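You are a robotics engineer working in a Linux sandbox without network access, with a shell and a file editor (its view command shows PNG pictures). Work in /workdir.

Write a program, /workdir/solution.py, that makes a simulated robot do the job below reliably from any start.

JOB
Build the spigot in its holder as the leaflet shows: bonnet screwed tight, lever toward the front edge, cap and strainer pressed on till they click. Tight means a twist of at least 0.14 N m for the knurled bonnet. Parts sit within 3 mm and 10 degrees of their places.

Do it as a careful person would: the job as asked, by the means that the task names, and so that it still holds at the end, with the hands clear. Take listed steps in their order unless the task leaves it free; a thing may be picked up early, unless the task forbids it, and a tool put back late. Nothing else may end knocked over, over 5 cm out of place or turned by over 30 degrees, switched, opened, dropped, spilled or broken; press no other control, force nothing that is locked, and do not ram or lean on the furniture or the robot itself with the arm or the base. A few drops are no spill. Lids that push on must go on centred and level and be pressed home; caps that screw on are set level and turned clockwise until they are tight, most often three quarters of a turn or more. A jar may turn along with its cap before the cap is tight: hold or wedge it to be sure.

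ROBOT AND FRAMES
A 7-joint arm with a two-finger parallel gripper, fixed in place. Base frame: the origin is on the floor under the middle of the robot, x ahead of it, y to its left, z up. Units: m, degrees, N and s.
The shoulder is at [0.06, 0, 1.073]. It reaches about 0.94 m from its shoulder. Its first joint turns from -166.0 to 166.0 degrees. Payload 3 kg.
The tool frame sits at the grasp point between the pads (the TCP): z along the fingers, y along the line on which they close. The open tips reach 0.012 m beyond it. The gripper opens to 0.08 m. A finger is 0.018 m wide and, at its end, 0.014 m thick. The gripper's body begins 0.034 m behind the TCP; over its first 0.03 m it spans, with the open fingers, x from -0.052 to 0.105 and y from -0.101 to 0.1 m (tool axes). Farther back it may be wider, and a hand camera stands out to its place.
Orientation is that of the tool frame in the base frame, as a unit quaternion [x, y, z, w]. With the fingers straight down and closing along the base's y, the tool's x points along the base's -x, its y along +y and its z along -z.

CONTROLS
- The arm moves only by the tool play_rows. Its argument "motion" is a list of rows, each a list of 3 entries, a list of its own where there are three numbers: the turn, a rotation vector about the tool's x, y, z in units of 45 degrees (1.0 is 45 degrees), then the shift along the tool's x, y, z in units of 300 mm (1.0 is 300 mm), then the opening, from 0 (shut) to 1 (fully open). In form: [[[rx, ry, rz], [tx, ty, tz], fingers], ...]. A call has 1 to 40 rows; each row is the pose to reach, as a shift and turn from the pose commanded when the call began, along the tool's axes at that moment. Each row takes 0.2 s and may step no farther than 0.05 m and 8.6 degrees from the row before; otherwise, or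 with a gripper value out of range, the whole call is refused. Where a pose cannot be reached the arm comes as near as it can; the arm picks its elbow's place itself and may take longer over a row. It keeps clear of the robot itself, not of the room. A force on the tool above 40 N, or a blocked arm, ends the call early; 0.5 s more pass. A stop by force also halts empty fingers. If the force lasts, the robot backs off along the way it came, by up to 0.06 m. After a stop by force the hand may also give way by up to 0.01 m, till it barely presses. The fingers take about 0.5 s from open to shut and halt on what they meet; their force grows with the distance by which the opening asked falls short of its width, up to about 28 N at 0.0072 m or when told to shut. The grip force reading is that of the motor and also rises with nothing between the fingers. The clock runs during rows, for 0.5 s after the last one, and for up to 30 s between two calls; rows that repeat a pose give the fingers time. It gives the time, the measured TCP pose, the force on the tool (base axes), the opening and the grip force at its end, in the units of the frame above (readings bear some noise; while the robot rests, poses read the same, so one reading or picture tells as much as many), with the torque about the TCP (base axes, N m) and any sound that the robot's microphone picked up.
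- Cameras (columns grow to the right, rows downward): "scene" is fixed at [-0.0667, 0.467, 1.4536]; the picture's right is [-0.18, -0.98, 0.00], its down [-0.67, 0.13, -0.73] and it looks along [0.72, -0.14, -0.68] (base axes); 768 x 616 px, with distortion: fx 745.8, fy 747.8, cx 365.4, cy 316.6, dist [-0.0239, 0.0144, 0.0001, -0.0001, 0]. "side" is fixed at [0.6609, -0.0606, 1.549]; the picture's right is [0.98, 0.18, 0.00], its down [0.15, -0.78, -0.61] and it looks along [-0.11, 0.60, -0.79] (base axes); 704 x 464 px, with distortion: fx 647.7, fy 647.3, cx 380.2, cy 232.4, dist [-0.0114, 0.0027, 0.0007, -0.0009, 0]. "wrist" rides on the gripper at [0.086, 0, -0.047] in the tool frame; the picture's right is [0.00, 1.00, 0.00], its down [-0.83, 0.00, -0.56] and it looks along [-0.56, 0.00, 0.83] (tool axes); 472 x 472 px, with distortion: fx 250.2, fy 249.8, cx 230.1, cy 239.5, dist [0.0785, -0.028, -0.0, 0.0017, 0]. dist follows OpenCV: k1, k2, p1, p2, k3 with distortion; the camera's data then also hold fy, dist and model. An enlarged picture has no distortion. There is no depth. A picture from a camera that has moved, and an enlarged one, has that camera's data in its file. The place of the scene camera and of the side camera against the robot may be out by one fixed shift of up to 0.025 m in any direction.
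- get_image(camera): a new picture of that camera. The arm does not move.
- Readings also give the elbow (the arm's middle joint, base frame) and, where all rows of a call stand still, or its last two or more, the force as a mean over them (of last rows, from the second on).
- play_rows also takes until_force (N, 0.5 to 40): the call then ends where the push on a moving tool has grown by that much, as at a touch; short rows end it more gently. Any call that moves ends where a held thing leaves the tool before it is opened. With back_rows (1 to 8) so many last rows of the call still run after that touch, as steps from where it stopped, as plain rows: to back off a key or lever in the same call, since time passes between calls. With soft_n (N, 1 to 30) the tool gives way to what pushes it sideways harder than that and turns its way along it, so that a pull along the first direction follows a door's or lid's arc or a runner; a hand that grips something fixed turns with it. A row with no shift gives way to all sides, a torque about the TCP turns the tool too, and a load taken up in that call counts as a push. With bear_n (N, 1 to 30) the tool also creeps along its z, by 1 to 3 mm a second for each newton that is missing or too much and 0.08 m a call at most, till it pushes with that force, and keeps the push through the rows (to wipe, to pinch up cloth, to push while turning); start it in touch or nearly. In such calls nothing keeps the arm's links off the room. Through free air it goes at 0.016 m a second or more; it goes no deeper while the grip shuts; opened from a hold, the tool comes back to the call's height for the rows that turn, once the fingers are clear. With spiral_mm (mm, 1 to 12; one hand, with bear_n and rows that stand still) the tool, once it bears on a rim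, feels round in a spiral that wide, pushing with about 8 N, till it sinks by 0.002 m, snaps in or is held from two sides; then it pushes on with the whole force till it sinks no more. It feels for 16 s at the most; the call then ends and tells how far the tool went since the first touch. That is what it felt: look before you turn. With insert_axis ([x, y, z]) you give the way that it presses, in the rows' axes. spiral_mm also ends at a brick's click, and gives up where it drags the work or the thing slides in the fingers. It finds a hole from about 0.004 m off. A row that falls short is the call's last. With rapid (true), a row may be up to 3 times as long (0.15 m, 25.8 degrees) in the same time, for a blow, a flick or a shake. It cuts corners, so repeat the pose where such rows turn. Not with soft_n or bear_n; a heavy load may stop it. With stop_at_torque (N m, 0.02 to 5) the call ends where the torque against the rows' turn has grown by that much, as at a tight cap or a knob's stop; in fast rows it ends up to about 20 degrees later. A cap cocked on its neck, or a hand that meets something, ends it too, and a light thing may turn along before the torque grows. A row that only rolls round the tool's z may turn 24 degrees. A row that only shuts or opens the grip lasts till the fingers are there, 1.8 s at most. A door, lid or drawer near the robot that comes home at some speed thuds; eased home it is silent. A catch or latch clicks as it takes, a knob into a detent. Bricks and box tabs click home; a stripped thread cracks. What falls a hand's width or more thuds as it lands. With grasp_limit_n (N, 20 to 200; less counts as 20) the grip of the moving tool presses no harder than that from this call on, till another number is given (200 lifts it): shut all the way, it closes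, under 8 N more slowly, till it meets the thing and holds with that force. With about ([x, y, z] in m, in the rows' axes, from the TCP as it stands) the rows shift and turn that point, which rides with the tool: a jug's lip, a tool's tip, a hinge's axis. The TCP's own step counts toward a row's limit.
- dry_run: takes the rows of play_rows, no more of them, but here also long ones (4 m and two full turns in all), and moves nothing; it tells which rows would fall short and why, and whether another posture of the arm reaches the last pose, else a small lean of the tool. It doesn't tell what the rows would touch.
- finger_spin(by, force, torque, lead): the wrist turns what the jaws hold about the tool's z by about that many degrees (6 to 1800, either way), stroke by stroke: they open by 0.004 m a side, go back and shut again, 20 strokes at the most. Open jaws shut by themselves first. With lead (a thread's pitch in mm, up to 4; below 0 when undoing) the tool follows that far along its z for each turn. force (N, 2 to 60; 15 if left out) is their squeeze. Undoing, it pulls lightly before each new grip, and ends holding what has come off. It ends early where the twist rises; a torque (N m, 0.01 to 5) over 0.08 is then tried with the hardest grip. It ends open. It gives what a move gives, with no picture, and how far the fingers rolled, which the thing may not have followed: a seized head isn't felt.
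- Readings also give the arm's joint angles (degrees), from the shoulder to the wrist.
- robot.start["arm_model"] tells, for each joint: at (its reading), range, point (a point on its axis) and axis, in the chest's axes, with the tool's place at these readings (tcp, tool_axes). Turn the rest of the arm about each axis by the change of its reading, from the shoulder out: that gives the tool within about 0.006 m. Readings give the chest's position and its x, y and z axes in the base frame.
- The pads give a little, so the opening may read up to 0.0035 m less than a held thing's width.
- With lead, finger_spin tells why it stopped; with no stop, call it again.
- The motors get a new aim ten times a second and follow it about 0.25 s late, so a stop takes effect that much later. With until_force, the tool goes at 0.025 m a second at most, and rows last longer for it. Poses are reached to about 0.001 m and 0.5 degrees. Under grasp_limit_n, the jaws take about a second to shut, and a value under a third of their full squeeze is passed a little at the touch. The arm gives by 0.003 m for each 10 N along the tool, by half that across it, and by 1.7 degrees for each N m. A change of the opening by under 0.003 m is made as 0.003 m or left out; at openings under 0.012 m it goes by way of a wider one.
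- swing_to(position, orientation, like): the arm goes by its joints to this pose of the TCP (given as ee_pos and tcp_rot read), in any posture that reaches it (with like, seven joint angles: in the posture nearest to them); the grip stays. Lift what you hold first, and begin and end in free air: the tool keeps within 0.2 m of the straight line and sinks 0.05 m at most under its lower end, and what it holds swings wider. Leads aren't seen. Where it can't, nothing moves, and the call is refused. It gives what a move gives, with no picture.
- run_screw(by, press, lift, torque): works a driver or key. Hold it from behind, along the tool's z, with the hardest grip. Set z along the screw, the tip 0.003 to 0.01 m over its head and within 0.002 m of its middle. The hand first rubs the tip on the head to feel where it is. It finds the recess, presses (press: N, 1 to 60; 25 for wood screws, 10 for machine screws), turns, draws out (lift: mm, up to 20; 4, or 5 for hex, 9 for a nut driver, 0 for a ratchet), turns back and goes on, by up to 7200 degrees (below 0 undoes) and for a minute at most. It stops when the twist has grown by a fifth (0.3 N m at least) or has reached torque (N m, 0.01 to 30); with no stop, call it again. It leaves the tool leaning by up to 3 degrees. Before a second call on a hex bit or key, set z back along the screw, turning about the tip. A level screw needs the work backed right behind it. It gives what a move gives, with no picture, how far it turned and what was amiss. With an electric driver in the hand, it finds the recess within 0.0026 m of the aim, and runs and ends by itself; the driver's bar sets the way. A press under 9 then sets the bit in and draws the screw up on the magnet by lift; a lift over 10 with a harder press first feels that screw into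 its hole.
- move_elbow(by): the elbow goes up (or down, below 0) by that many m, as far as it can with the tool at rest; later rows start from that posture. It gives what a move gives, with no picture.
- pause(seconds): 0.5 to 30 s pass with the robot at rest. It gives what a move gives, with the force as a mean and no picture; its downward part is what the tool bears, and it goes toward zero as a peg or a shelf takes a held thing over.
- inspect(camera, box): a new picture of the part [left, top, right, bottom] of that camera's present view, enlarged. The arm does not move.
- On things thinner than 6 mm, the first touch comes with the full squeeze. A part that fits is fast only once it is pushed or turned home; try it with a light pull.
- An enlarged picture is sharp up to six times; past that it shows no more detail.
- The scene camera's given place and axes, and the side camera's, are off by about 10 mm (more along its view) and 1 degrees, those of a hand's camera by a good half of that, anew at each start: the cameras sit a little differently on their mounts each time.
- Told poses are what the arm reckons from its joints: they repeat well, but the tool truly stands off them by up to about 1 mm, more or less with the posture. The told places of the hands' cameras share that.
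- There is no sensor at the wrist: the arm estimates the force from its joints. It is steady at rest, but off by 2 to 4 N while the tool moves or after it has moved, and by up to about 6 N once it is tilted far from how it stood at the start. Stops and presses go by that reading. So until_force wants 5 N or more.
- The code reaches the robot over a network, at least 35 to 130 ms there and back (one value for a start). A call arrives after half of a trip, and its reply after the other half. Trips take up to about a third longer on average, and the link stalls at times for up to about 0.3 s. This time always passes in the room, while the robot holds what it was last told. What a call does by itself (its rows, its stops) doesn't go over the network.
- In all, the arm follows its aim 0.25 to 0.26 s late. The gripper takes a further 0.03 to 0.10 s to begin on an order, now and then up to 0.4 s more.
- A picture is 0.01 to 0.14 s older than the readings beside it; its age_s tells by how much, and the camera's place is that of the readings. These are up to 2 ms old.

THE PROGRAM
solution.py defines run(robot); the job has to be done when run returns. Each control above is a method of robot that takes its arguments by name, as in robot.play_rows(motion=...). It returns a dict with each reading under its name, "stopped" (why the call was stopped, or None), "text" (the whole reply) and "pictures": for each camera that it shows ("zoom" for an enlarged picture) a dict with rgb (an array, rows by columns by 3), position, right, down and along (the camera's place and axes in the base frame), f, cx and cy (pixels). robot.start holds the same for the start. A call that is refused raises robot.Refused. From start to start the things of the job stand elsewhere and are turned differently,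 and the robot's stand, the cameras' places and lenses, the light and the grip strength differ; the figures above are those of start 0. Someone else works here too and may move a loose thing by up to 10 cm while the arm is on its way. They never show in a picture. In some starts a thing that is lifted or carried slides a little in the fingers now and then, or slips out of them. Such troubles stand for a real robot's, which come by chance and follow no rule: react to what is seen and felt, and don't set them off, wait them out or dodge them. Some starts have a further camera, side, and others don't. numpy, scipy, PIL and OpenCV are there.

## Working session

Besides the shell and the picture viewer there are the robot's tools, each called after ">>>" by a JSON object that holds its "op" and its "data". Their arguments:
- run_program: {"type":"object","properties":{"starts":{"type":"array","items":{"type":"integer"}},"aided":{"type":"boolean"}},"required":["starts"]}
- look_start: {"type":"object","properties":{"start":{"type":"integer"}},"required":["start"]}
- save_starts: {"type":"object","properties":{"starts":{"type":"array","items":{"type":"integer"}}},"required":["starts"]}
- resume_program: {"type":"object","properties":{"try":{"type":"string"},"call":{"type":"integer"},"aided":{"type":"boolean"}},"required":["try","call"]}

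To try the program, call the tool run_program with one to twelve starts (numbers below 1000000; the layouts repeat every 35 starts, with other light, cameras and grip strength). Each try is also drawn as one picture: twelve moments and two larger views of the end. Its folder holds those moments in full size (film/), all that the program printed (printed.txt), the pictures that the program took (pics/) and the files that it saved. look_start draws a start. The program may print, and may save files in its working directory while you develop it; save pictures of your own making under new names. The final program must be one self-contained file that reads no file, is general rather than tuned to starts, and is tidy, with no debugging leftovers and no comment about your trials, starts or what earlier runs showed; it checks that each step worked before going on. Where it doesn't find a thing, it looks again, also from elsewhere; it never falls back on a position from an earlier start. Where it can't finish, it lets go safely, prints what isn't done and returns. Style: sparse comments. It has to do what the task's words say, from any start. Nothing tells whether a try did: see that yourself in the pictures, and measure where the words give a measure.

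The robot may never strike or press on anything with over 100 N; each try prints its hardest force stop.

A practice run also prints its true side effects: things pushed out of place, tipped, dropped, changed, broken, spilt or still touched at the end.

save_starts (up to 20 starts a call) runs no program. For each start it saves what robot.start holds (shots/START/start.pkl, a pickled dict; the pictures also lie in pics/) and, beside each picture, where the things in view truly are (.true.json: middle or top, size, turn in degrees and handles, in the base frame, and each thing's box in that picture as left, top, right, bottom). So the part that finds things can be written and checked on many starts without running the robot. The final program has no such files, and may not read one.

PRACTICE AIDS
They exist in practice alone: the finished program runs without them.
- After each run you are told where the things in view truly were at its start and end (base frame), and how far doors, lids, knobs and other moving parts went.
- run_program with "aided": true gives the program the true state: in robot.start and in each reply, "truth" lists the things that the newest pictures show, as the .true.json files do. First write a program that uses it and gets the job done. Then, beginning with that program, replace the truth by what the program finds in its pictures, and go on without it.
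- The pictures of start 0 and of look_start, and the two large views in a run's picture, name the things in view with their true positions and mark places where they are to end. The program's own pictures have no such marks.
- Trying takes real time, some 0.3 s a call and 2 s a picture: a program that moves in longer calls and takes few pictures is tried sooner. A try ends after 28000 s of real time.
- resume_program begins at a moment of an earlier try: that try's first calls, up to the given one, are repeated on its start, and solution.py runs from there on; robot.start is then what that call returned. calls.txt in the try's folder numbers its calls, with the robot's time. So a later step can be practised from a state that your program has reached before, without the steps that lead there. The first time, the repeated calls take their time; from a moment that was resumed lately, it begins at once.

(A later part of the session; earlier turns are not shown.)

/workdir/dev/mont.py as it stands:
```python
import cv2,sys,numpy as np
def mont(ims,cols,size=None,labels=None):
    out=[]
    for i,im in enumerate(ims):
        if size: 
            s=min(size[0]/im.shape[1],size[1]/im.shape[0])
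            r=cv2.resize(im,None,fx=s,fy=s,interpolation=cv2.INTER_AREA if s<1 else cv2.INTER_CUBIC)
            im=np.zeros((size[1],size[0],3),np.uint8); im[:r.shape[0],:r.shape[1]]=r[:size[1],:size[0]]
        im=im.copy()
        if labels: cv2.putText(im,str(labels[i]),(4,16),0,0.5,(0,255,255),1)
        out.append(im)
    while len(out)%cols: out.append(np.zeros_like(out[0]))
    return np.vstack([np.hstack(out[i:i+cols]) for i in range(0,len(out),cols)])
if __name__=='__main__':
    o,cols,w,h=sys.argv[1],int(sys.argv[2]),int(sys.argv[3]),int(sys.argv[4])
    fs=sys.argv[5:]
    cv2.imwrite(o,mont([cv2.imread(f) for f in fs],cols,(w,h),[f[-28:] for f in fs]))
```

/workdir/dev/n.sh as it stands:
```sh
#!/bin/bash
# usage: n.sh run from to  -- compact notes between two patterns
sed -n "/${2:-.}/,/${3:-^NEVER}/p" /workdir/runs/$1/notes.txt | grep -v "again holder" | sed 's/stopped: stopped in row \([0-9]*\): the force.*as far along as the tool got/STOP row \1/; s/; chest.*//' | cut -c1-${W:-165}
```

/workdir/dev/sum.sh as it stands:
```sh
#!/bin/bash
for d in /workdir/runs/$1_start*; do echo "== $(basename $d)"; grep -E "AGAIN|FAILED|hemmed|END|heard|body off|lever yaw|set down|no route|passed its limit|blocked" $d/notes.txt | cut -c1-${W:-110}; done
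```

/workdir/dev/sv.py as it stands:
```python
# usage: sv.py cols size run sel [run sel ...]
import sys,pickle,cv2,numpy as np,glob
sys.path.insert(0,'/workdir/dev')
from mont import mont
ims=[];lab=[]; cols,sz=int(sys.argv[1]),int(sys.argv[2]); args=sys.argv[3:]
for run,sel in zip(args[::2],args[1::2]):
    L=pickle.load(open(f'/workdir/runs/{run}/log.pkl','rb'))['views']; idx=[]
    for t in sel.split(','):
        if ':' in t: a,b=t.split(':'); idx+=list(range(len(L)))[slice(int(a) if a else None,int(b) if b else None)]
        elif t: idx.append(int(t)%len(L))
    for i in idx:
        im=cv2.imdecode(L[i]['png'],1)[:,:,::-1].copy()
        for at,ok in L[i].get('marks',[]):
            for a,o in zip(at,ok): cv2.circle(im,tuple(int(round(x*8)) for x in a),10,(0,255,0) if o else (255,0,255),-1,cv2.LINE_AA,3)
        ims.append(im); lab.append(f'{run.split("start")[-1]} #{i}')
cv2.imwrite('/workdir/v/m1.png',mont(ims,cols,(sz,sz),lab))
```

>>> {"op": "run_program", "data": {"starts": [4,5,6,7,8,9,10,11], "aided": true}}

```text
start 4: the program ran to its end; ended at 221 s after 180 calls; force stops 0; side effects: none; picture: runs/042_start4/film.png
truly, at the start (base frame, m): spigot body middle [0.597, 0.11, 0.758], turned 135.0 degrees; valve liner middle [0.656, 0.196, 0.755], turned -154.0 degrees; valve core middle [0.698, 0.318, 0.773], turned -46.0 degrees; stem seal middle [0.94, 0.046, 0.755], turned -54.0 degrees; spigot lever middle [0.75, -0.047, 0.746], turned 36.0 degrees; shank gasket middle [0.896, 0.013, 0.762], turned -144.0 degrees; knurled bonnet middle [0.701, 0.233, 0.75], turned -36.0 degrees; stem cap middle [0.746, -0.137, 0.748], turned -35.0 degrees; mesh strainer middle [0.853, -0.024, 0.757], turned 113.0 degrees
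truly, at the end (base frame, m): spigot body middle [0.771, 0.085, 0.792], turned -45.0 degrees; valve liner middle [0.771, 0.085, 0.794], turned -135.0 degrees; valve core middle [0.771, 0.085, 0.811], turned -133.0 degrees; stem seal middle [0.959, 0.051, 0.755], turned -61.0 degrees; spigot lever middle [0.75, -0.047, 0.746], turned 36.0 degrees; shank gasket middle [0.911, 0.02, 0.762], turned 33.0 degrees; knurled bonnet middle [0.701, 0.233, 0.75], turned -36.0 degrees; stem cap middle [0.746, -0.137, 0.748], turned -35.0 degrees; mesh strainer middle [0.869, -0.016, 0.757], turned 46.0 degrees; parts rest middle [0.912, 0.021, 0.748], turned -57.0 degrees; gift bottle middle [0.547, 0.302, 0.812], turned -45.0 degrees; spigot leaflet middle [0.957, 0.367, 0.873], turned -53.0 degrees; gift bottle middle [0.607, 0.362, 0.812], turned -20.0 degrees; gift bottle middle [0.486, 0.242, 0.812], turned -70.0 degrees
FAILED Unfinished("the seal can't be reached")

start 5: the program ran to its end; ended at 694 s after 451 calls; force stops 1, the hardest at 40 N; side effects: none; picture: runs/042_start5/film.png
truly, at the start (base frame, m): spigot body middle [0.395, 0.411, 0.758], turned -135.0 degrees; valve liner middle [0.566, 0.37, 0.755], turned -1.0 degrees; valve core middle [0.43, 0.582, 0.773], turned 110.0 degrees; stem seal middle [0.69, 0.58, 0.755], turned -2.0 degrees; spigot lever middle [0.492, 0.348, 0.746], turned -33.0 degrees; shank gasket middle [0.688, 0.524, 0.762], turned -92.0 degrees; knurled bonnet middle [0.529, 0.634, 0.75], turned -94.0 degrees; stem cap middle [0.611, 0.485, 0.748], turned 35.0 degrees; mesh strainer middle [0.691, 0.467, 0.757], turned 165.0 degrees
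truly, at the end (base frame, m): spigot body middle [0.535, 0.505, 0.792], turned 0.0 degrees; valve liner middle [0.535, 0.505, 0.793], turned -90.0 degrees; valve core middle [0.535, 0.505, 0.811], turned 4.0 degrees; stem seal middle [0.534, 0.505, 0.811], turned 163.0 degrees; spigot lever middle [0.536, 0.484, 0.828], turned 4.0 degrees; shank gasket middle [0.564, 0.505, 0.792], turned 90.0 degrees; knurled bonnet middle [0.534, 0.505, 0.812], turned -58.0 degrees; stem cap middle [0.535, 0.505, 0.843], turned 2.0 degrees; mesh strainer middle [0.601, 0.505, 0.792], turned -119.0 degrees; parts rest middle [0.688, 0.525, 0.748], turned -2.0 degrees; spigot leaflet middle [0.5, 0.825, 0.873], turned 4.0 degrees; gift bottle middle [0.223, 0.5, 0.812], turned 0.0 degrees; gift bottle middle [0.223, 0.585, 0.812], turned 25.0 degrees; gift bottle middle [0.223, 0.415, 0.812], turned -25.0 degrees; mint infuser middle [0.995, 0.505, 0.763], turned 0.0 degrees; berry infuser middle [0.995, 0.415, 0.763], turned 0.0 degrees
OK []

start 6: the program ran to its end; ended at 421 s after 195 calls; force stops 0; side effects: none; picture: runs/042_start6/film.png
truly, at the start (base frame, m): spigot body middle [0.362, 0.402, 0.758], turned -52.0 degrees; valve liner middle [0.412, 0.559, 0.755], turned -122.0 degrees; valve core middle [0.699, 0.431, 0.773], turned -65.0 degrees; stem seal middle [0.681, 0.315, 0.755], turned -52.0 degrees; spigot lever middle [0.462, 0.265, 0.746], turned 67.0 degrees; shank gasket middle [0.638, 0.281, 0.762], turned -142.0 degrees; knurled bonnet middle [0.511, 0.547, 0.75], turned 180.0 degrees; stem cap middle [0.498, 0.209, 0.748], turned 32.0 degrees; mesh strainer middle [0.596, 0.242, 0.757], turned 114.0 degrees; parts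 rest middle [0.637, 0.28, 0.748], turned -52.0 degrees; gift bottle middle [0.239, 0.56, 0.812], turned -70.0 degrees; gift bottle middle [0.299, 0.62, 0.812], turned -45.0 degrees
truly, at the end (base frame, m): spigot body middle [0.523, 0.402, 0.792], turned -44.0 degrees; valve liner middle [0.523, 0.403, 0.793], turned -134.0 degrees; valve core middle [0.523, 0.403, 0.811], turned -134.0 degrees; stem seal middle [0.68, 0.317, 0.756], turned -51.0 degrees; spigot lever middle [0.462, 0.265, 0.746], turned 67.0 degrees; shank gasket middle [0.638, 0.281, 0.762], turned -142.0 degrees; knurled bonnet middle [0.511, 0.547, 0.75], turned 180.0 degrees; stem cap middle [0.498, 0.209, 0.748], turned 32.0 degrees; mesh strainer middle [0.596, 0.242, 0.757], turned 114.0 degrees; parts rest middle [0.637, 0.28, 0.748], turned -52.0 degrees; mint infuser middle [0.849, 0.078, 0.763], turned -45.0 degrees; ginger infuser middle [0.912, 0.141, 0.763], turned -45.0 degrees; berry infuser middle [0.785, 0.014, 0.763], turned -45.0 degrees; spigot leaflet middle [0.739, 0.643, 0.873], turned -39.0 degrees; trial jar middle [0.91, 0.016, 0.787], turned -45.0 degrees; trial jar middle [0.974, 0.08, 0.787], turned -45.0 degrees
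FAILED Unfinished('the seal is not where it was')

start 7: the program ran to its end; ended at 595 s after 438 calls; force stops 0; side effects: none; picture: runs/042_start7/film.png
truly, at the start (base frame, m): spigot body middle [0.257, 0.46, 0.758], turned -36.0 degrees; valve liner middle [0.207, 0.544, 0.755], turned -84.0 degrees; valve core middle [0.352, 0.426, 0.773], turned 18.0 degrees; stem seal middle [0.51, 0.672, 0.755], turned -7.0 degrees; spigot lever middle [0.434, 0.41, 0.746], turned 122.0 degrees; shank gasket middle [0.502, 0.617, 0.762], turned -97.0 degrees; knurled bonnet middle [0.332, 0.609, 0.75], turned 169.0 degrees; stem cap middle [0.56, 0.479, 0.748], turned -8.0 degrees; mesh strainer middle [0.5, 0.56, 0.757], turned 159.0 degrees
truly, at the end (base frame, m): spigot body middle [0.384, 0.555, 0.792], turned 0.0 degrees; valve liner middle [0.384, 0.555, 0.793], turned -90.0 degrees; valve core middle [0.384, 0.555, 0.811], turned 3.0 degrees; stem seal middle [0.384, 0.555, 0.811], turned 13.0 degrees; spigot lever middle [0.385, 0.534, 0.828], turned 3.0 degrees; shank gasket middle [0.414, 0.555, 0.791], turned -90.0 degrees; knurled bonnet middle [0.384, 0.555, 0.812], turned 108.0 degrees; stem cap middle [0.384, 0.555, 0.843], turned 4.0 degrees; mesh strainer middle [0.451, 0.554, 0.792], turned 92.0 degrees; parts rest middle [0.502, 0.616, 0.748], turned -7.0 degrees; spigot leaflet middle [0.359, 0.88, 0.873], turned -9.0 degrees; gift bottle middle [0.073, 0.55, 0.812], turned 0.0 degrees; gift bottle middle [0.073, 0.635, 0.812], turned 25.0 degrees; gift bottle middle [0.073, 0.465, 0.812], turned -25.0 degrees; mint infuser middle [0.845, 0.555, 0.763], turned 0.0 degrees; berry infuser middle [0.845, 0.465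, 0.763], turned 0.0 degrees
OK []

start 8: the program ran to its end; ended at 803 s after 555 calls; force stops 0; side effects: none; picture: runs/042_start8/film.png
truly, at the start (base frame, m): spigot body middle [0.535, 0.625, 0.758], turned -64.0 degrees; valve liner middle [0.357, 0.425, 0.755], turned -140.0 degrees; valve core middle [0.589, 0.362, 0.773], turned -44.0 degrees; stem seal middle [0.654, 0.618, 0.755], turned 2.0 degrees; spigot lever middle [0.483, 0.386, 0.746], turned 9.0 degrees; shank gasket middle [0.656, 0.563, 0.762], turned -88.0 degrees; knurled bonnet middle [0.442, 0.564, 0.75], turned 65.0 degrees; stem cap middle [0.634, 0.407, 0.748], turned 14.0 degrees; mesh strainer middle [0.663, 0.506, 0.757], turned 169.0 degrees
truly, at the end (base frame, m): spigot body middle [0.533, 0.505, 0.792], turned -179.0 degrees; valve liner middle [0.534, 0.505, 0.793], turned -90.0 degrees; valve core middle [0.534, 0.505, 0.811], turned -176.0 degrees; stem seal middle [0.534, 0.506, 0.811], turned 170.0 degrees; spigot lever middle [0.536, 0.484, 0.828], turned 5.0 degrees; shank gasket middle [0.591, 0.511, 0.756], turned 153.0 degrees; knurled bonnet middle [0.534, 0.505, 0.812], turned 75.0 degrees; stem cap middle [0.534, 0.505, 0.843], turned 12.0 degrees; mesh strainer middle [0.649, 0.451, 0.751], turned -10.0 degrees; parts rest middle [0.601, 0.505, 0.748], turned 170.0 degrees; gift bottle middle [0.223, 0.415, 0.812], turned -25.0 degrees; gift bottle middle [0.223, 0.5, 0.812], turned 0.0 degrees
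FAILED Unfinished('the gasket was not found')

start 9: the program ran to its end; ended at 961 s after 838 calls; force stops 0; side effects: none; picture: runs/042_start9/film.png
truly, at the start (base frame, m): spigot body middle [0.456, 0.64, 0.758], turned -64.0 degrees; valve liner middle [0.284, 0.475, 0.755], turned -13.0 degrees; valve core middle [0.317, 0.528, 0.773], turned 124.0 degrees; stem seal middle [0.548, 0.603, 0.755], turned 21.0 degrees; spigot lever middle [0.532, 0.412, 0.746], turned 74.0 degrees; shank gasket middle [0.568, 0.551, 0.762], turned -69.0 degrees; knurled bonnet middle [0.376, 0.526, 0.75], turned -28.0 degrees; stem cap middle [0.634, 0.403, 0.748], turned 29.0 degrees; mesh strainer middle [0.592, 0.5, 0.757], turned -172.0 degrees; gift bottle middle [0.173, 0.5, 0.812], turned 0.0 degrees; gift bottle middle [0.173, 0.415, 0.812], turned -25.0 degrees; gift bottle middle [0.173, 0.585, 0.812], turned 25.0 degrees; carrier base middle [0.005, 0.495, 0.746], turned 0.0 degrees; carrying handle middle [0.005, 0.376, 0.761], turned 90.0 degrees; handle rest middle [0.005, 0.375, 0.749], turned 0.0 degrees; handle knob middle [-0.055, 0.6, 0.75], turned 0.0 degrees
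truly, at the end (base frame, m): spigot body middle [0.484, 0.505, 0.792], turned 0.0 degrees; valve liner middle [0.484, 0.504, 0.793], turned -90.0 degrees; valve core middle [0.484, 0.504, 0.811], turned 90.0 degrees; stem seal middle [0.484, 0.504, 0.811], turned 0.0 degrees; spigot lever middle [0.366, 0.339, 0.746], turned 0.0 degrees; shank gasket middle [0.568, 0.551, 0.762], turned -69.0 degrees; knurled bonnet middle [0.483, 0.505, 0.812], turned 33.0 degrees; stem cap middle [0.634, 0.403, 0.748], turned 29.0 degrees; mesh strainer middle [0.592, 0.5, 0.757], turned -173.0 degrees; gift bottle middle [0.173, 0.415, 0.812], turned -25.0 degrees; gift bottle middle [0.173, 0.5, 0.812], turned 0.0 degrees; gift bottle middle [0.173, 0.585, 0.812], turned 25.0 degrees; parts rest middle [0.568, 0.551, 0.748], turned 21.0 degrees; carrying handle middle [0.005, 0.376, 0.761], turned 90.0 degrees; handle rest middle [0.005, 0.375, 0.749], turned 0.0 degrees; carrier base middle [0.005, 0.495, 0.746], turned 0.0 degrees
FAILED Unfinished('the lever would not go in')

start 10: the program ran to its end; ended at 608 s after 453 calls; force stops 0; side effects: none; picture: runs/042_start10/film.png
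truly, at the start (base frame, m): spigot body middle [0.828, 0.157, 0.758], turned 27.0 degrees; valve liner middle [0.572, 0.111, 0.755], turned -156.0 degrees; valve core middle [0.47, 0.082, 0.773], turned 90.0 degrees; stem seal middle [0.825, 0.041, 0.755], turned -39.0 degrees; spigot lever middle [0.598, -0.034, 0.746], turned 106.0 degrees; shank gasket middle [0.79, -0.002, 0.762], turned -129.0 degrees; knurled bonnet middle [0.629, 0.191, 0.75], turned -80.0 degrees; stem cap middle [0.633, -0.105, 0.748], turned -65.0 degrees; mesh strainer middle [0.758, -0.05, 0.757], turned 128.0 degrees; gift bottle middle [0.476, 0.302, 0.812], turned -45.0 degrees; gift bottle middle [0.536, 0.362, 0.812], turned -20.0 degrees; gift bottle middle [0.416, 0.242, 0.812], turned -70.0 degrees; carrier base middle [0.354, 0.417, 0.746], turned -45.0 degrees; carrying handle middle [0.269, 0.333, 0.761], turned 45.0 degrees; handle knob middle [0.385, 0.534, 0.75], turned -45.0 degrees; handle rest middle [0.269, 0.332, 0.749], turned -45.0 degrees
truly, at the end (base frame, m): spigot body middle [0.7, 0.084, 0.792], turned -45.0 degrees; valve liner middle [0.7, 0.085, 0.793], turned -135.0 degrees; valve core middle [0.7, 0.085, 0.811], turned -44.0 degrees; stem seal middle [0.7, 0.085, 0.811], turned -102.0 degrees; spigot lever middle [0.685, 0.07, 0.828], turned -45.0 degrees; shank gasket middle [0.721, 0.063, 0.792], turned -135.0 degrees; knurled bonnet middle [0.7, 0.085, 0.812], turned -105.0 degrees; stem cap middle [0.7, 0.085, 0.843], turned -45.0 degrees; mesh strainer middle [0.748, 0.037, 0.792], turned 45.0 degrees; parts rest middle [0.79, -0.003, 0.748], turned -39.0 degrees; spigot leaflet middle [0.929, 0.331, 0.873], turned -43.0 degrees; gift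 bottle middle [0.476, 0.302, 0.812], turned -45.0 degrees; gift bottle middle [0.536, 0.362, 0.812], turned -20.0 degrees; gift bottle middle [0.416, 0.242, 0.812], turned -70.0 degrees; mint infuser middle [1.025, -0.24, 0.763], turned -45.0 degrees; berry infuser middle [0.962, -0.304, 0.763], turned -45.0 degrees
OK []

start 11: the program ran to its end; ended at 669 s after 462 calls; force stops 0; side effects: none; picture: runs/042_start11/film.png
truly, at the start (base frame, m): spigot body middle [0.401, 0.335, 0.758], turned 27.0 degrees; valve liner middle [0.412, 0.442, 0.755], turned -95.0 degrees; valve core middle [0.44, 0.663, 0.773], turned -126.0 degrees; stem seal middle [0.558, 0.593, 0.755], turned 17.0 degrees; spigot lever middle [0.664, 0.417, 0.746], turned -101.0 degrees; shank gasket middle [0.574, 0.54, 0.762], turned -73.0 degrees; knurled bonnet middle [0.406, 0.575, 0.75], turned 125.0 degrees; stem cap middle [0.524, 0.425, 0.748], turned 33.0 degrees; mesh strainer middle [0.595, 0.487, 0.757], turned -177.0 degrees; gift bottle middle [0.173, 0.415, 0.812], turned -25.0 degrees; gift bottle middle [0.173, 0.5, 0.812], turned 0.0 degrees; gift bottle middle [0.173, 0.585, 0.812], turned 25.0 degrees; carrying handle middle [0.005, 0.376, 0.761], turned 90.0 degrees; carrier base middle [0.005, 0.495, 0.746], turned 0.0 degrees; handle rest middle [0.005, 0.375, 0.749], turned 0.0 degrees
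truly, at the end (base frame, m): spigot body middle [0.486, 0.504, 0.792], turned 0.0 degrees; valve liner middle [0.486, 0.505, 0.793], turned -90.0 degrees; valve core middle [0.486, 0.505, 0.811], turned -1.0 degrees; stem seal middle [0.486, 0.505, 0.811], turned 88.0 degrees; spigot lever middle [0.485, 0.483, 0.829], turned -1.0 degrees; shank gasket middle [0.516, 0.504, 0.792], turned -90.0 degrees; knurled bonnet middle [0.486, 0.504, 0.812], turned 125.0 degrees; stem cap middle [0.486, 0.505, 0.843], turned 32.0 degrees; mesh strainer middle [0.553, 0.505, 0.792], turned -90.0 degrees; parts rest middle [0.574, 0.539, 0.748], turned 17.0 degrees; spigot leaflet middle [0.465, 0.83, 0.873], turned -6.0 degrees; gift bottle middle [0.173, 0.5, 0.812], turned 0.0 degrees; gift bottle middle [0.173, 0.585, 0.812], turned 25.0 degrees; gift bottle middle [0.173, 0.415, 0.812], turned -25.0 degrees; mint infuser middle [0.945, 0.505, 0.763], turned 0.0 degrees; ginger infuser middle [0.945, 0.595, 0.763], turned 0.0 degrees
OK []
```

```bash
cd /workdir; W=100 dev/sum.sh 042 | grep -v "heard\|lever yaw\|body off"; dev/n.sh 042_start4 "calibration 4" "DONE prepare" | head -30
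```

```text
== 042_start10
c61 AGAIN the body has left the fingers
c453 END cpu 123 real 729
== 042_start11
c305 AGAIN the cap is not where it was
c316 AGAIN the cap is not where it was
c327 AGAIN the cap is not where it was
c462 END cpu 132 real 772
== 042_start4
c33 hemmed in seal
c42 AGAIN the seal has left the fingers
c179 FAILED Traceback (most recent call last):
c180 END cpu 52 real 283
== 042_start5
c35 AGAIN the body is not where it was
c125    stopped: stopped in row 2: the force on the tool passed its limit at 40 N (the readings are 
c451 END cpu 148 real 807
== 042_start6
c151 AGAIN the seal has left the fingers
c158 AGAIN the seal is not where it was
c164 AGAIN the seal is not where it was
c170 AGAIN the seal is not where it was
c176 AGAIN the seal is not where it was
c182 AGAIN the seal is not where it was
c188 AGAIN the seal is not where it was
c194 AGAIN the seal is not where it was
c194 FAILED Traceback (most recent call last):
c195 END cpu 200 real 520
== 042_start7
c438 END cpu 112 real 695
== 042_start8
c340 AGAIN the gasket has left the fingers
c365 gasket set down at [-160.0 -145.0 15.9 | z -0.020 1.000 0.000 yaw 159.9] 0
c371 AGAIN the gasket would not go in
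c410 AGAIN the gasket is not on its base
c554 FAILED Traceback (most recent call last):
c555 END cpu 280 real 1016
== 042_start9
c297 lever set down at [-120.0 -145.0 0.0 | z 0.002 0.000 1.000 yaw 89.9] 0
c303 AGAIN the lever would not go in
c375 lever set down at [-120.00 -145.00 0.00 | -0.0 0.1 0.4] 0
c381 AGAIN the lever would not go in
c450 lever set down at [-120.00 -145.00 0.00 | -0.0 0.1 -0.8] 0
c456 AGAIN the lever would not go in
c525 lever set down at [-120.00 -145.00 -0.00 | -0.0 0.1 0.0] 0
c530 AGAIN the lever would not go in
c603 lever set down at [-120.00 -145.00 0.00 | -0.0 0.1 0.1] 0
c608 AGAIN the lever would not go in
c677 lever set down at [-120.00 -145.00 0.00 | -0.0 0.1 -0.5] 0
c683 AGAIN the lever would not go in
c755 lever set down at [-120.00 -145.00 0.00 | -0.0 0.1 -0.0] 0
c760 AGAIN the lever would not go in
c832 lever set down at [-120.00 -145.00 -0.00 | -0.0 0.1 0.1] 0
c837 AGAIN the lever would not go in
c837 FAILED Traceback (most recent call last):
c838 END cpu 127 real 1107
c33 calibration 4 2 [0.86 -1.19 2.96 | -0.2 -0.2 0.5] [771.8 85.4 739.9 | z -0.001 0.001 1.000 yaw -45.1] 0.67
c33 hemmed in seal
c33 seal plan lean 39 roll -184 G [-2.7 -4.6 13.8 | z 0.321 0.557 -0.766 yaw 60.0] 25.70
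c36    stayed 0.27 [-0.2, -0.5, -0.1] moved 0.85 [-0.8, -1.5, -0.1]
c36 seal lies [940.9 46.3 754.4 | z 0.013 0.016 1.000 yaw -53.7] 0.85 change [-0.80 -1.48 -0.09 | 0.0 -0.0 0.0] #25
c36 seal plan lean 39 roll -184 G [-2.7 -4.6 13.8 | z 0.321 0.557 -0.766 yaw 60.0] 25.70
c39    stayed 0.84 [-0.3, 0.0, 0.1] moved 0.84 [-0.3, 0.0, 0.1]
c39 seal lies [940.7 46.5 754.5 | z 0.011 0.015 1.000 yaw -53.5] 0.84 change [-0.25 0.04 0.12 | 0.1 0.0 0.2] #26
c42 AGAIN the seal has left the fingers
c45 rest [898.8 12.8 739.7 | z 0.000 0.000 1.000 yaw -55.5] 0.21
c46 spot [150.0 135.0 14.0 | z 0.001 -0.000 1.000 yaw 45.1] seal 0.47 #29
c47 spot [157.3 110.6 2.2 | z 0.001 -0.000 1.000 yaw 45.1] seal 0.47 #30
c47 DONE prepare
```

```bash
cd /workdir && dev/n.sh 042_start6 "DONE core" "c164" | head -30; python3 dev/sv.py 4 400 042_start4 26,27,28,30 042_start6 65:73; cat > dev/tr.py <<'E'
# usage: tr.py run name... -- how the truth of things changes through a run
import sys,pickle
L=pickle.load(open(f'/workdir/runs/{sys.argv[1]}/log.pkl','rb'))['views']; last={}
for i,v in enumerate(L):
    for t in v['truth'] or []:
        n=t['name'].split()[1]
        if n in sys.argv[2:]:
            s=(tuple(t['centre']),t['yaw'],t['tilt'])
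            if n not in last or max(abs(a-b) for a,b in zip(s[0],last[n][0]))>0.0015 or abs(s[1]-last[n][1])>2 or abs(s[2]-last[n][2])>2:
                print('#%d c%d'%(i,v['call']),n,s); last[n]=s
E
python3 dev/tr.py 042_start4 seal rest; python3 dev/tr.py 042_start6 seal rest
```

```text
c141 DONE core
c141 seal plan lean 1 roll -11 G [-0.0 -0.0 7.0 | z 0.000 0.000 -1.000 yaw -90.0] 25.70
c143    stayed 0.76 [-0.5, -0.2, 0.2] moved 0.76 [-0.5, -0.2, 0.2]
c143 seal lies [681.3 316.2 754.8 | z 0.021 0.005 1.000 yaw -52.4] 0.76 change [-0.47 -0.22 0.23 | 0.1 -0.0 -0.2] #63
c143 seal plan lean 1 roll -26 G [0.0 -0.0 7.0 | z -0.000 0.000 -1.000 yaw -75.0] 25.70
c146    stayed 0.70 [-0.1, -0.0, 0.4] moved 0.70 [-0.1, -0.0, 0.4]
c146 seal lies [681.2 316.2 755.2 | z 0.021 0.003 1.000 yaw -52.9] 0.70 change [-0.06 -0.08 0.47 | 0.1 0.1 -0.5] #64
c150 in hand [0.9 -0.1 7.0 | z 0.007 0.002 -1.000 yaw -180.0] 0.61 change [-0.0, 0.0, -0.3] [0.2, -0.5, 0.0] open 24.20 32.70 #65
c150 seal deliver lean 0 roll -40 drop 22.0
c151    stopped: stopped in row 4: the held thing left the tool; the commanded pose is now the measured one [1.0, 0.1, -1.1]
c151 AGAIN the seal has left the fingers
c155 rest [636.9 281.1 739.6 | z 0.000 0.000 1.000 yaw -52.1] 0.77
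c156 seal on rest [-2.72 56.72 15.04 | 0.8 -0.2 -0.0] 0.66 #68
c156 seal plan lean 20 roll -61 G [0.8 -0.8 9.4 | z -0.242 0.242 -0.940 yaw -45.0] 25.70
c158    stayed 0.19 [-0.0, 0.1, 0.0] moved 0.20 [-3.0, 2.5, -0.3]
c158 seal lies [680.0 318.1 754.7 | z -0.014 -0.006 1.000 yaw -52.0] 0.19 change [0.00 0.07 0.04 | 0.0 0.0 0.1] #69
c158 AGAIN the seal is not where it was
c161 rest [636.4 281.2 739.5 | z 0.000 0.000 1.000 yaw -52.1] 0.84
c162 seal on rest [-2.90 56.90 14.94 | 0.7 0.1 0.0] 0.60 #72
c162 seal plan lean 21 roll -61 G [0.8 -0.8 9.4 | z -0.242 0.242 -0.940 yaw -45.0] 25.70
c164    stayed 0.19 [0.1, 0.4, 0.0] moved 0.19 [0.1, 0.4, 0.0]
#0 c4 seal ((0.94, 0.046, 0.755), -54.0, 0)
#0 c4 rest ((0.895, 0.013, 0.748), -54.0, 0)
#18 c24 rest ((0.339, 0.332, 0.749), -45.0, 0)
#22 c29 rest ((0.895, 0.013, 0.748), -54.0, 0)
#27 c44 seal ((0.959, 0.051, 0.755), -61.0, 0)
#27 c44 rest ((0.912, 0.021, 0.748), -57.0, 0)
#31 c49 rest ((0.339, 0.332, 0.749), -45.0, 0)
#32 c52 rest ((0.912, 0.021, 0.748), -57.0, 0)
#32 c52 rest ((0.339, 0.332, 0.749), -45.0, 0)
#33 c56 rest ((0.912, 0.021, 0.748), -57.0, 0)
#33 c56 rest ((0.339, 0.332, 0.749), -45.0, 0)
#34 c59 rest ((0.912, 0.021, 0.748), -57.0, 0)
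#0 c4 seal ((0.681, 0.315, 0.755), -52.0, 0)
#0 c4 rest ((0.637, 0.28, 0.748), -52.0, 0)
#18 c24 rest ((0.092, 0.651, 0.749), -45.0, 0)
#19 c26 rest ((0.637, 0.28, 0.748), -52.0, 0)
#22 c32 rest ((0.092, 0.651, 0.749), -45.0, 0)
#23 c35 rest ((0.637, 0.28, 0.748), -52.0, 0)
#23 c35 rest ((0.092, 0.651, 0.749), -45.0, 0)
#24 c39 rest ((0.637, 0.28, 0.748), -52.0, 0)
#24 c39 rest ((0.092, 0.651, 0.749), -45.0, 0)
#25 c41 rest ((0.637, 0.28, 0.748), -52.0, 0)
#31 c54 rest ((0.092, 0.651, 0.749), -45.0, 0)
#34 c63 rest ((0.637, 0.28, 0.748), -52.0, 0)
#65 c150 seal ((0.682, 0.314, 0.781), -52.0, 1)
#66 c154 seal ((0.68, 0.317, 0.756), -51.0, 16)
```

View /workdir/v/m1.png

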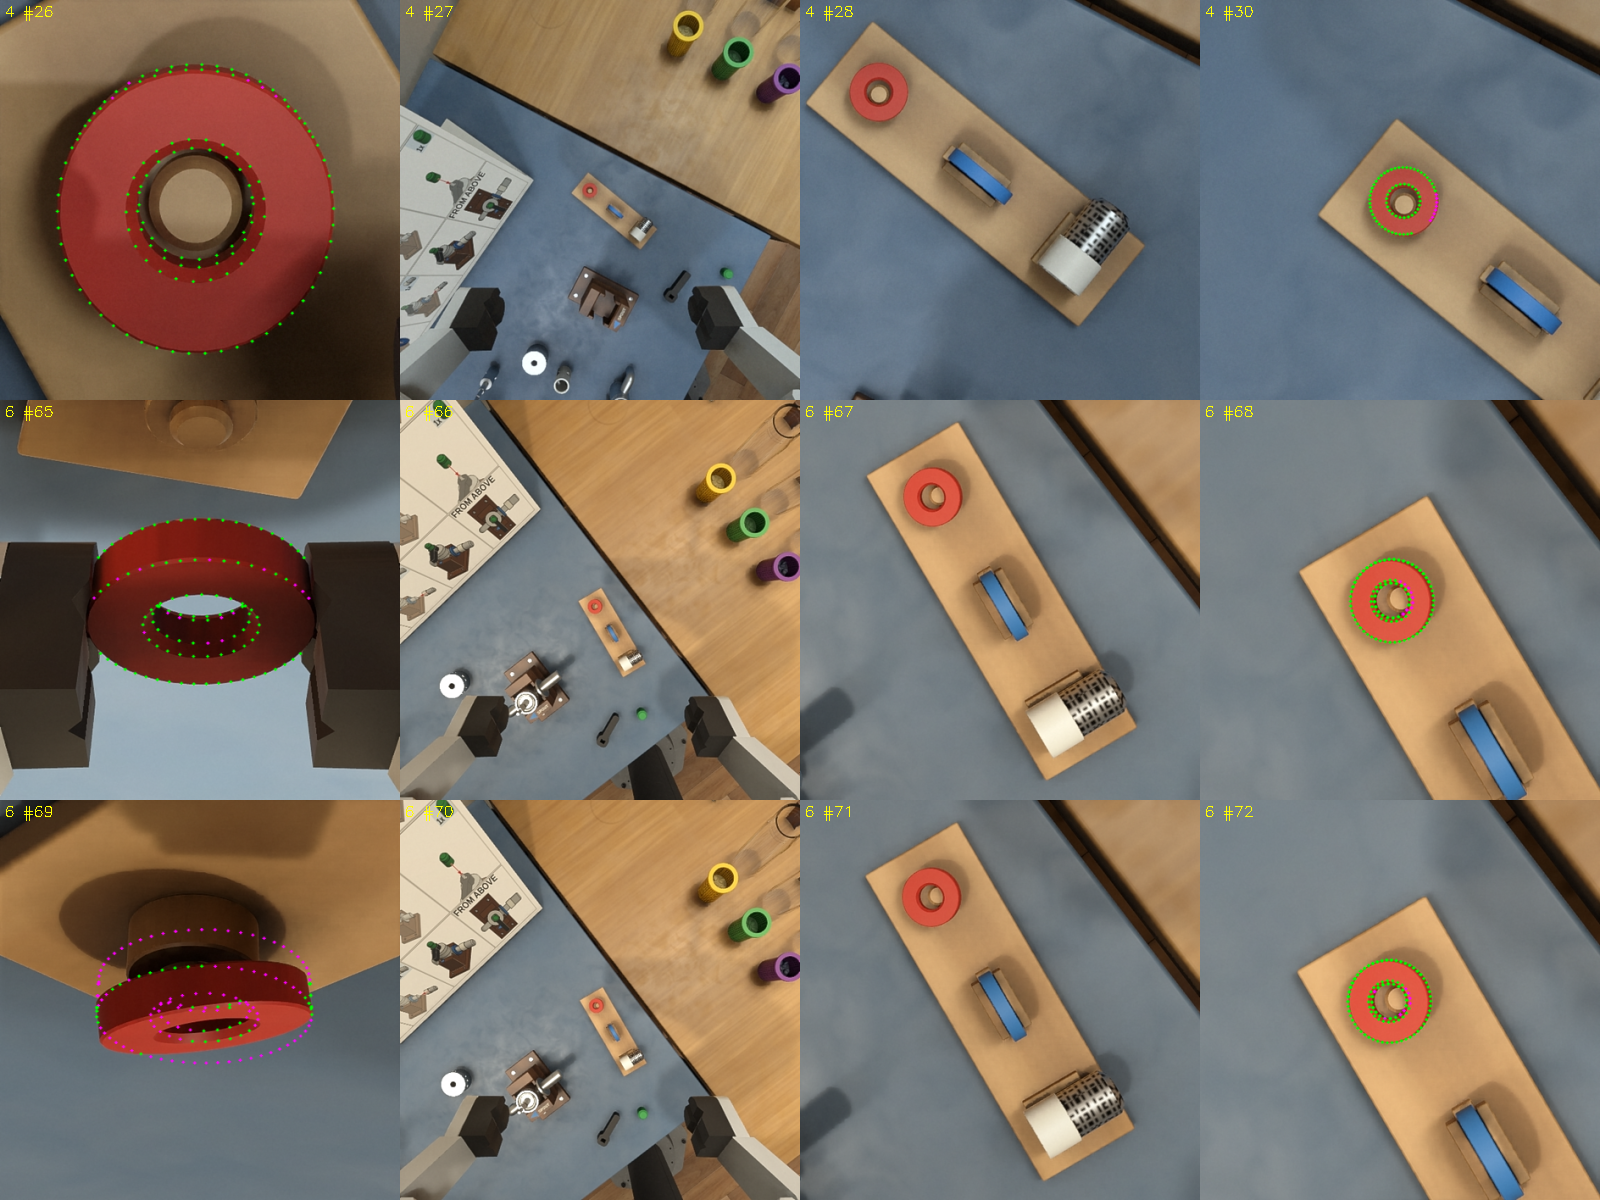

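```bash
cd /workdir && dev/n.sh 042_start8 "c0\|holder" "DONE body" | grep -v "stayed\|spot" | head -40; python3 dev/tr.py 042_start8 gasket body strainer | head -40; grep -n "rest \[" runs/042_start8/notes.txt | head
```

```text
c5 holder [541.81 505.30 731.24 | -0.5 -0.2 -0.2] 0.89
c7 calibration 1 2 [-0.77 4.31 -9.48 | 0.3 -0.2 0.1] [535.06 504.86 739.36 | -0.0 -0.0 -0.1] 0.36
c7 bench [-1.4, -0.7, 47.5]
c10 rest [656.79 563.22 739.27 | 0.0 0.0 2.1] 0.74
c11 seal on rest [-0.12 55.68 14.69 | -1.5 0.1 -0.0] 0.82 #6
c12 gasket on rest [-0.3 0.3 21.9 | z 1.000 -0.002 -0.015 yaw 180.0] 0.78 #7
c13 strainer on rest [-15.7 -56.4 18.2 | z 0.999 -0.004 -0.053 yaw -180.0] 0.67 #8
c30 calibration 2 2 [-0.69 4.60 -9.59 | 0.4 -0.3 0.1] [535.92 505.48 739.28 | 0.0 -0.0 -0.1] 0.38
c32 calibration 3 2 [-0.60 4.48 -9.38 | 0.3 -0.3 0.2] [535.65 504.98 738.94 | -0.0 -0.1 -0.3] 0.78
c34 calibration 4 2 [-0.59 4.46 -9.40 | 0.3 -0.2 0.2] [535.66 504.91 738.99 | -0.0 -0.1 -0.3] 0.78
c34 DONE prepare
c34 body plan lean 0 roll -86 G [-0.0 -0.0 35.2 | z 0.000 0.000 -1.000 yaw -150.0] 34.10
c36 body lies [535.4 625.8 739.4 | z -0.002 -0.001 1.000 yaw 109.8] 0.45 change [-0.20 0.19 0.08 | 0.0 0.0 1.2] #26
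c36 body plan lean 0 roll -87 G [-0.0 -0.0 35.2 | z 0.000 0.000 -1.000 yaw -150.0] 34.10
c39 body lies [535.0 626.1 739.2 | z -0.004 0.002 1.000 yaw 110.9] 0.54 change [0.43 0.23 -0.23 | -0.1 0.2 1.1] #27
c43 in hand [0.4 0.2 35.4 | z -0.011 -0.004 -1.000 yaw -151.5] 0.53 change [0.5, -0.2, -0.2] [-0.1, 0.4, -0.2] open 33.60 26.10 #28
c43 body deliver lean 1 roll 19 drop 0.0
c45 in hand [-0.0 0.2 35.6 | z -0.006 -0.007 -1.000 yaw -151.4] 0.54 change [-0.4, -0.0, 0.2] [-0.2, -0.3, 0.1] open 33.60 26.10 #29
c48 in hand [-0.1 0.2 35.6 | z -0.006 -0.008 -1.000 yaw -151.8] 0.54 change [-0.1, 0.0, 0.0] [-0.0, -0.0, -0.5] open 33.60 25.70 #31
c51 in hand [-0.1 0.2 35.7 | z -0.012 -0.010 -1.000 yaw -151.9] 0.53 change [0.0, 0.0, 0.1] [-0.1, 0.4, -0.0] open 33.60 25.70 #32
c51 body inserted [0.55 0.58 3.38 | 0.0 0.2 -0.4] [-1.5, 0.1, 4.8] False
c56 body on base [0.38 0.08 0.16 | 0.1 0.1 -0.4] 0.50 #34
c56 DONE body
c69    again body [-0.01 0.18 0.00 | -0.0 0.0 0.4] 0.44 #40
c71 in hand [-0.3 -0.1 27.5 | z -0.011 0.004 -1.000 yaw -165.1] 0.71 change [0.1, 0.0, -0.1] [-0.0, 0.1, 0.0] open 24.80 25.90 #41
c73    STOP row 9 [-1.0, -1.7, -0.7]
c74 in hand [-0.3 -0.0 27.5 | z -0.011 0.003 -1.000 yaw -165.2] 0.72 change [-0.0, 0.0, -0.0] [-0.1, 0.0, -0.1] open 24.80 25.90 #42
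c74 liner inserted [0.39 -0.76 25.15 | -0.0 -0.0 -0.1] [-1.0, -1.7, -0.7] False
c78    again body [0.13 -0.03 0.00 | -0.0 -0.0 -0.1] 0.32 #44
c79 liner on base [0.6 0.3 25.2 | z 0.005 -0.005 1.000 yaw 89.7] 0.76 #45
c79 liner press lean 0 roll -43
c82    again body [0.14 -0.07 -0.00 | 0.0 -0.0 0.1] 0.37 #47
c84    push -27.4 lag -0.4 [-0.3, 0.2, 1.4] [0.2, -0.0, 24.5] False
c85    push -24.5 lag 1.3 [-1.4, -1.3, 4.3] [0.1, 0.2, 23.7] False
c86    push -23.7 lag 3.7 [-0.2, -1.3, 7.2] [0.1, 0.4, 23.6] False
c87    push -23.6 lag 6.1 [-1.3, -2.1, 10.5] [0.0, 0.6, 23.5] False
c88    push -23.5 lag 8.3 [-1.6, -0.6, 15.0] [0.0, 0.6, 23.2] False
c89    push -23.2 lag 9.0 [-1.6, -0.2, 15.9] [0.0, 0.6, 21.4] False
c90    push -21.4 lag 10.7 [-2.2, -1.1, 18.5] [0.3, 0.6, 20.6] False
c91    push -20.6 lag 10.6 [0.3, -0.6, 17.5] [-0.1, 0.2, 18.0] False
#0 c4 body ((0.535, 0.625, 0.758), -64.0, 0)
#0 c4 gasket ((0.656, 0.563, 0.762), -88.0, 90)
#0 c4 strainer ((0.663, 0.506, 0.757), 169.0, 93)
#28 c43 body ((0.535, 0.625, 0.783), -64.0, 0)
#29 c45 body ((0.524, 0.524, 0.83), -176.0, 1)
#31 c48 body ((0.534, 0.505, 0.819), -176.0, 0)
#32 c51 body ((0.535, 0.505, 0.795), -177.0, 0)
#33 c55 body ((0.535, 0.505, 0.792), 179.0, 0)
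#104 c233 body ((0.535, 0.505, 0.792), -179.0, 0)
#123 c273 body ((0.535, 0.505, 0.792), 178.0, 0)
#154 c338 gasket ((0.657, 0.563, 0.782), 34.0, 87)
#154 c338 strainer ((0.664, 0.507, 0.757), 164.0, 93)
#155 c343 gasket ((0.658, 0.562, 0.762), 91.0, 90)
#166 c362 gasket ((0.658, 0.562, 0.787), 92.0, 90)
#166 c362 strainer ((0.664, 0.507, 0.783), -136.0, 93)
#167 c365 body ((0.538, 0.505, 0.798), -177.0, 32)
#167 c365 gasket ((0.612, 0.503, 0.794), 134.0, 71)
#167 c365 strainer ((0.625, 0.46, 0.751), 1.0, 93)
#168 c368 gasket ((0.374, 0.362, 0.775), -128.0, 88)
#168 c368 strainer ((0.649, 0.451, 0.751), -10.0, 93)
#169 c373 gasket ((0.377, 0.361, 0.756), -180.0, 90)
#171 c380 gasket ((0.376, 0.361, 0.781), 162.0, 93)
#172 c383 gasket ((0.606, 0.504, 0.792), -141.0, 95)
#175 c387 gasket ((0.606, 0.504, 0.792), -79.0, 89)
#177 c392 body ((0.535, 0.505, 0.796), -178.0, 16)
#177 c392 gasket ((0.586, 0.504, 0.795), -34.0, 85)
#178 c396 body ((0.533, 0.505, 0.792), -179.0, 0)
#178 c396 gasket ((0.591, 0.511, 0.756), 153.0, 153)
4:c10 rest [656.79 563.22 739.27 | 0.0 0.0 2.1] 0.74
5:c11 seal on rest [-0.12 55.68 14.69 | -1.5 0.1 -0.0] 0.82 #6
6:c12 gasket on rest [-0.3 0.3 21.9 | z 1.000 -0.002 -0.015 yaw 180.0] 0.78 #7
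7:c13 strainer on rest [-15.7 -56.4 18.2 | z 0.999 -0.004 -0.053 yaw -180.0] 0.67 #8
286:c352 rest [658.88 563.28 739.22 | 0.0 0.0 1.3] 0.64
287:c353 gasket on rest [-0.0 -0.8 21.9 | z 1.000 -0.013 0.003 yaw 0.3] 0.67 #163
337:c422 rest [601.6 506.3 738.9 | z 0.000 0.000 1.000 yaw 170.2] 0.78
338:c423 gasket on rest [4.1 -0.0 21.9 | z 1.000 0.006 0.010 yaw 0.2] 0.50 #198
339:c424 strainer on rest [-22.8 -65.9 18.2 | z 0.998 -0.004 -0.064 yaw 180.0] 0.53 #199
349:c436 rest [601.60 506.52 738.78 | 0.0 0.0 -9.8] 0.53
```

```bash
cd /workdir && dev/n.sh 042_start9 "DONE seal" "c303" | grep -v "stayed\|spot" | cut -c1-150| head -60; python3 dev/tr.py 042_start9 core | head
```

```text
c190 DONE seal
c190 bonnet plan lean 1 roll 29 G [-0.0 -0.0 19.5 | z 0.000 0.000 -1.000 yaw -150.0] 42.00
c192 bonnet lies [375.26 525.68 740.13 | 0.1 0.1 -0.5] 0.77 change [0.90 0.28 0.36 | -0.2 -0.5 -0.5] #82
c192 bonnet plan lean 0 roll 29 G [-0.0 -0.0 19.5 | z 0.000 0.000 -1.000 yaw -150.0] 42.00
c195 bonnet lies [375.50 525.71 740.05 | 0.1 -0.1 -0.8] 0.85 change [0.24 0.04 -0.08 | -0.1 -0.3 -0.3] #83
c199 in hand [-0.1 -0.1 19.3 | z 0.003 0.003 -1.000 yaw -149.7] 0.76 change [0.2, 0.6, -0.4] [0.0, 0.1, 0.0] open 41.50 24.20 #84
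c199 bonnet deliver lean 0 roll -41 drop 6.0
c201 in hand [-0.2 -0.1 19.3 | z 0.004 0.003 -1.000 yaw -149.7] 0.84 change [-0.1, 0.0, 0.0] [-0.0, -0.0, 0.0] open 41.50 23.60 #85
c203    again body [0.08 0.17 0.00 | -0.0 0.0 -0.0] 0.70 #87
c205 in hand [-0.2 -0.1 19.3 | z 0.004 0.003 -1.000 yaw -149.7] 0.84 change [-0.0, -0.0, 0.0] [-0.0, -0.0, 0.0] open 41.50 24.20 #88
c208 in hand [-0.1 -0.1 19.3 | z -0.000 0.002 -1.000 yaw -149.7] 0.81 change [0.1, 0.0, -0.0] [-0.0, 0.2, 0.0] open 41.50 24.50 #89
c208 bonnet inserted [0.09 0.60 5.84 | 0.0 0.1 -0.1] [-1.1, 1.3, 0.8] False
c212    again body [0.03 0.18 0.00 | 0.0 -0.0 0.1] 0.70 #91
c213 bonnet on base [-0.0 0.2 5.6 | z 0.001 0.001 1.000 yaw 59.8] 0.78 #92
c216    again body [-0.19 0.14 0.00 | -0.0 0.0 -0.0] 0.73 #94
c218    spin None 720.00 6 [483.6 505.2 823.6 | z 0.011 0.006 -1.000 yaw -90.0] : [0.2499, 0.18, 1.2689]
c219    spin the twist at the wrist rose to the torque asked for 361.00 5 [483.1 506.0 821.9 | z 0.010 0.007 -1.000 yaw -110.8] 3]
c222    again body [-1.67 0.01 -0.00 | -0.0 0.0 -0.4] 0.28 #96
c223 bonnet on base [-1.2 0.7 -0.6 | z -0.000 0.000 1.000 yaw 59.8] 0.77 #97
c224 core after bonnet [-0.46 -0.07 38.37 | 0.2 0.0 2.9] 0.27 [1.3, 1.2, 1.3, 2.1, 1.8, 1.7, 1.6, 1.6, 2.2, 2.2, 1.5, 1.3, 1.2, 1.7, 1.3, 2.7, 2.5, 2.
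c224 DONE bonnet
c224 lever plan lean 1 roll -33 G [-0.0 -21.1 13.6 | z 0.000 0.000 -1.000 yaw 180.0] 61.90
c226 lever lies [511.8 417.7 739.7 | z -0.005 -0.014 1.000 yaw 74.0] 0.85 change [-0.68 -0.38 -0.28 | 0.0 0.1 0.1] #99
c226 lever plan lean 1 roll -33 G [-0.0 -21.1 13.6 | z 0.000 0.000 -1.000 yaw 180.0] 61.90
c229 lever lies [511.5 417.5 739.7 | z -0.005 -0.010 1.000 yaw 73.8] 0.82 change [-0.29 0.24 -0.00 | -0.1 0.2 -0.1] #100
c233 in hand [0.1 21.1 14.0 | z -0.027 -0.004 -1.000 yaw 180.0] 0.84 change [0.4, 0.1, 0.0] [-0.3, 1.2, -0.3] open 61.20 24.10 #101
c233 lever deliver lean 2 roll 46 drop 0.0
c235 in hand [-0.6 21.2 14.4 | z -0.009 -0.006 -1.000 yaw 179.9] 0.81 change [-0.7, 0.1, 0.4] [-0.1, -1.1, -0.1] open 61.20 24.00 #102
c237    again body [0.05 -0.14 0.01 | -0.0 -0.0 -0.1] 0.60 #104
c238    again core [-0.16 0.21 -0.00 | -0.0 -0.0 0.7] 0.25 #105
c240 in hand [-0.6 21.2 14.4 | z -0.009 -0.004 -1.000 yaw 179.9] 0.79 change [0.0, 0.0, 0.0] [0.1, -0.0, 0.0] open 61.20 23.60 #106
c242    STOP row 11 [0.8, 0.6, 1.8]
c243 in hand [-0.7 21.3 14.5 | z -0.005 -0.006 -1.000 yaw 179.9] 0.82 change [-0.1, 0.1, 0.0] [-0.1, -0.2, -0.0] open 61.20 24.00 #107
c243 lever inserted [0.97 0.73 10.25 | 0.7 -0.3 0.2] [0.8, 0.6, 1.8] False
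c245 in hand [-0.8 21.3 14.5 | z -0.005 -0.006 -1.000 yaw 179.8] 0.83 change [-0.0, -0.0, 0.0] [-0.0, -0.0, -0.0] open 61.20 24.00 #108
c245 lever deliver lean 0 roll 46 drop 0.0
c247 in hand [-0.7 21.2 14.5 | z -0.007 -0.005 -1.000 yaw 179.9] 0.82 change [0.1, -0.0, 0.0] [0.1, 0.1, 0.0] open 61.20 24.10 #109
c249    again body [-0.01 0.03 0.01 | -0.0 0.0 0.0] 0.54 #111
c250    again core [0.06 -0.03 0.00 | 0.0 0.1 0.7] 0.17 #112
c252 in hand [-0.7 21.2 14.5 | z -0.008 -0.004 -1.000 yaw 179.9] 0.81 change [0.0, -0.0, -0.0] [0.0, 0.0, 0.0] open 61.20 24.30 #113
c254    STOP row 9 [0.9, -0.7, 2.6]
c255 in hand [-0.6 21.2 14.5 | z -0.009 -0.004 -1.000 yaw 179.9] 0.80 change [0.1, 0.0, -0.0] [0.0, 0.1, 0.0] open 61.20 23.90 #114
c255 lever inserted [-0.31 0.48 10.29 | -0.2 0.2 0.1] [0.9, -0.7, 2.6] False
c257 in hand [-0.8 21.3 14.5 | z -0.005 -0.004 -1.000 yaw 179.9] 0.80 change [-0.2, 0.0, 0.1] [-0.0, -0.2, -0.0] open 61.20 24.40 #115
c257 lever deliver lean 0 roll 46 drop 0.0
c259 in hand [-0.7 21.2 14.5 | z -0.006 -0.004 -1.000 yaw 179.9] 0.82 change [0.0, -0.0, -0.0] [0.0, 0.1, 0.0] open 61.20 24.30 #116
c261    again body [-0.08 -0.14 0.01 | -0.0 -0.0 -0.0] 0.61 #118
c262    again core [0.08 0.17 0.00 | -0.1 0.0 0.5] 0.27 #119
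c264 in hand [-0.6 21.2 14.5 | z -0.008 -0.004 -1.000 yaw 179.9] 0.81 change [0.1, -0.0, -0.0] [0.0, 0.1, 0.0] open 61.20 23.60 #120
c266    STOP row 10 [0.2, 1.4, 1.8]
c267 in hand [-0.8 21.3 14.5 | z -0.003 -0.006 -1.000 yaw 179.9] 0.83 change [-0.1, 0.1, -0.0] [-0.1, -0.3, -0.0] open 61.20 24.00 #121
c267 lever inserted [0.74 0.07 10.25 | 0.4 -0.2 0.1] [0.2, 1.4, 1.8] False
c269 in hand [-0.6 21.2 14.5 | z -0.008 -0.005 -1.000 yaw 179.9] 0.80 change [0.1, -0.0, 0.0] [0.1, 0.2, -0.0] open 61.20 23.90 #122
c269 lever deliver lean 1 roll 46 drop 0.0
c271 in hand [-0.8 21.3 14.5 | z -0.005 -0.005 -1.000 yaw 180.0] 0.83 change [-0.2, 0.0, 0.1] [0.0, -0.2, 0.1] open 61.20 24.20 #123
c273    again body [-0.35 -0.48 0.00 | 0.0 -0.0 0.1] 0.55 #125
c274    again core [0.15 0.26 0.01 | -0.1 0.1 -0.1] 0.20 #126
c276 in hand [-0.7 21.2 14.5 | z -0.007 -0.004 -1.000 yaw 180.0] 0.80 change [0.2, -0.0, -0.0] [0.1, 0.1, 0.0] open 61.20 24.00 #127
c280    STOP row 10 [1.0, 0.3, 1.3]
c281 in hand [-0.7 21.2 14.5 | z -0.010 -0.003 -1.000 yaw -179.9] 0.78 change [0.0, 0.0, -0.0] [0.0, 0.2, 0.1] open 61.20 24.10 #128
#0 c4 core ((0.317, 0.528, 0.773), 124.0, 0)
#53 c127 core ((0.317, 0.528, 0.798), 124.0, 0)
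#54 c129 core ((0.464, 0.51, 0.86), 91.0, 0)
#57 c133 core ((0.485, 0.503, 0.849), 90.0, 0)
#58 c136 core ((0.485, 0.504, 0.811), 90.0, 1)
#122 c269 core ((0.483, 0.504, 0.811), 90.0, 0)
#331 c677 core ((0.483, 0.504, 0.811), 93.0, 0)
#401 c818 core ((0.484, 0.504, 0.811), 90.0, 0)
```

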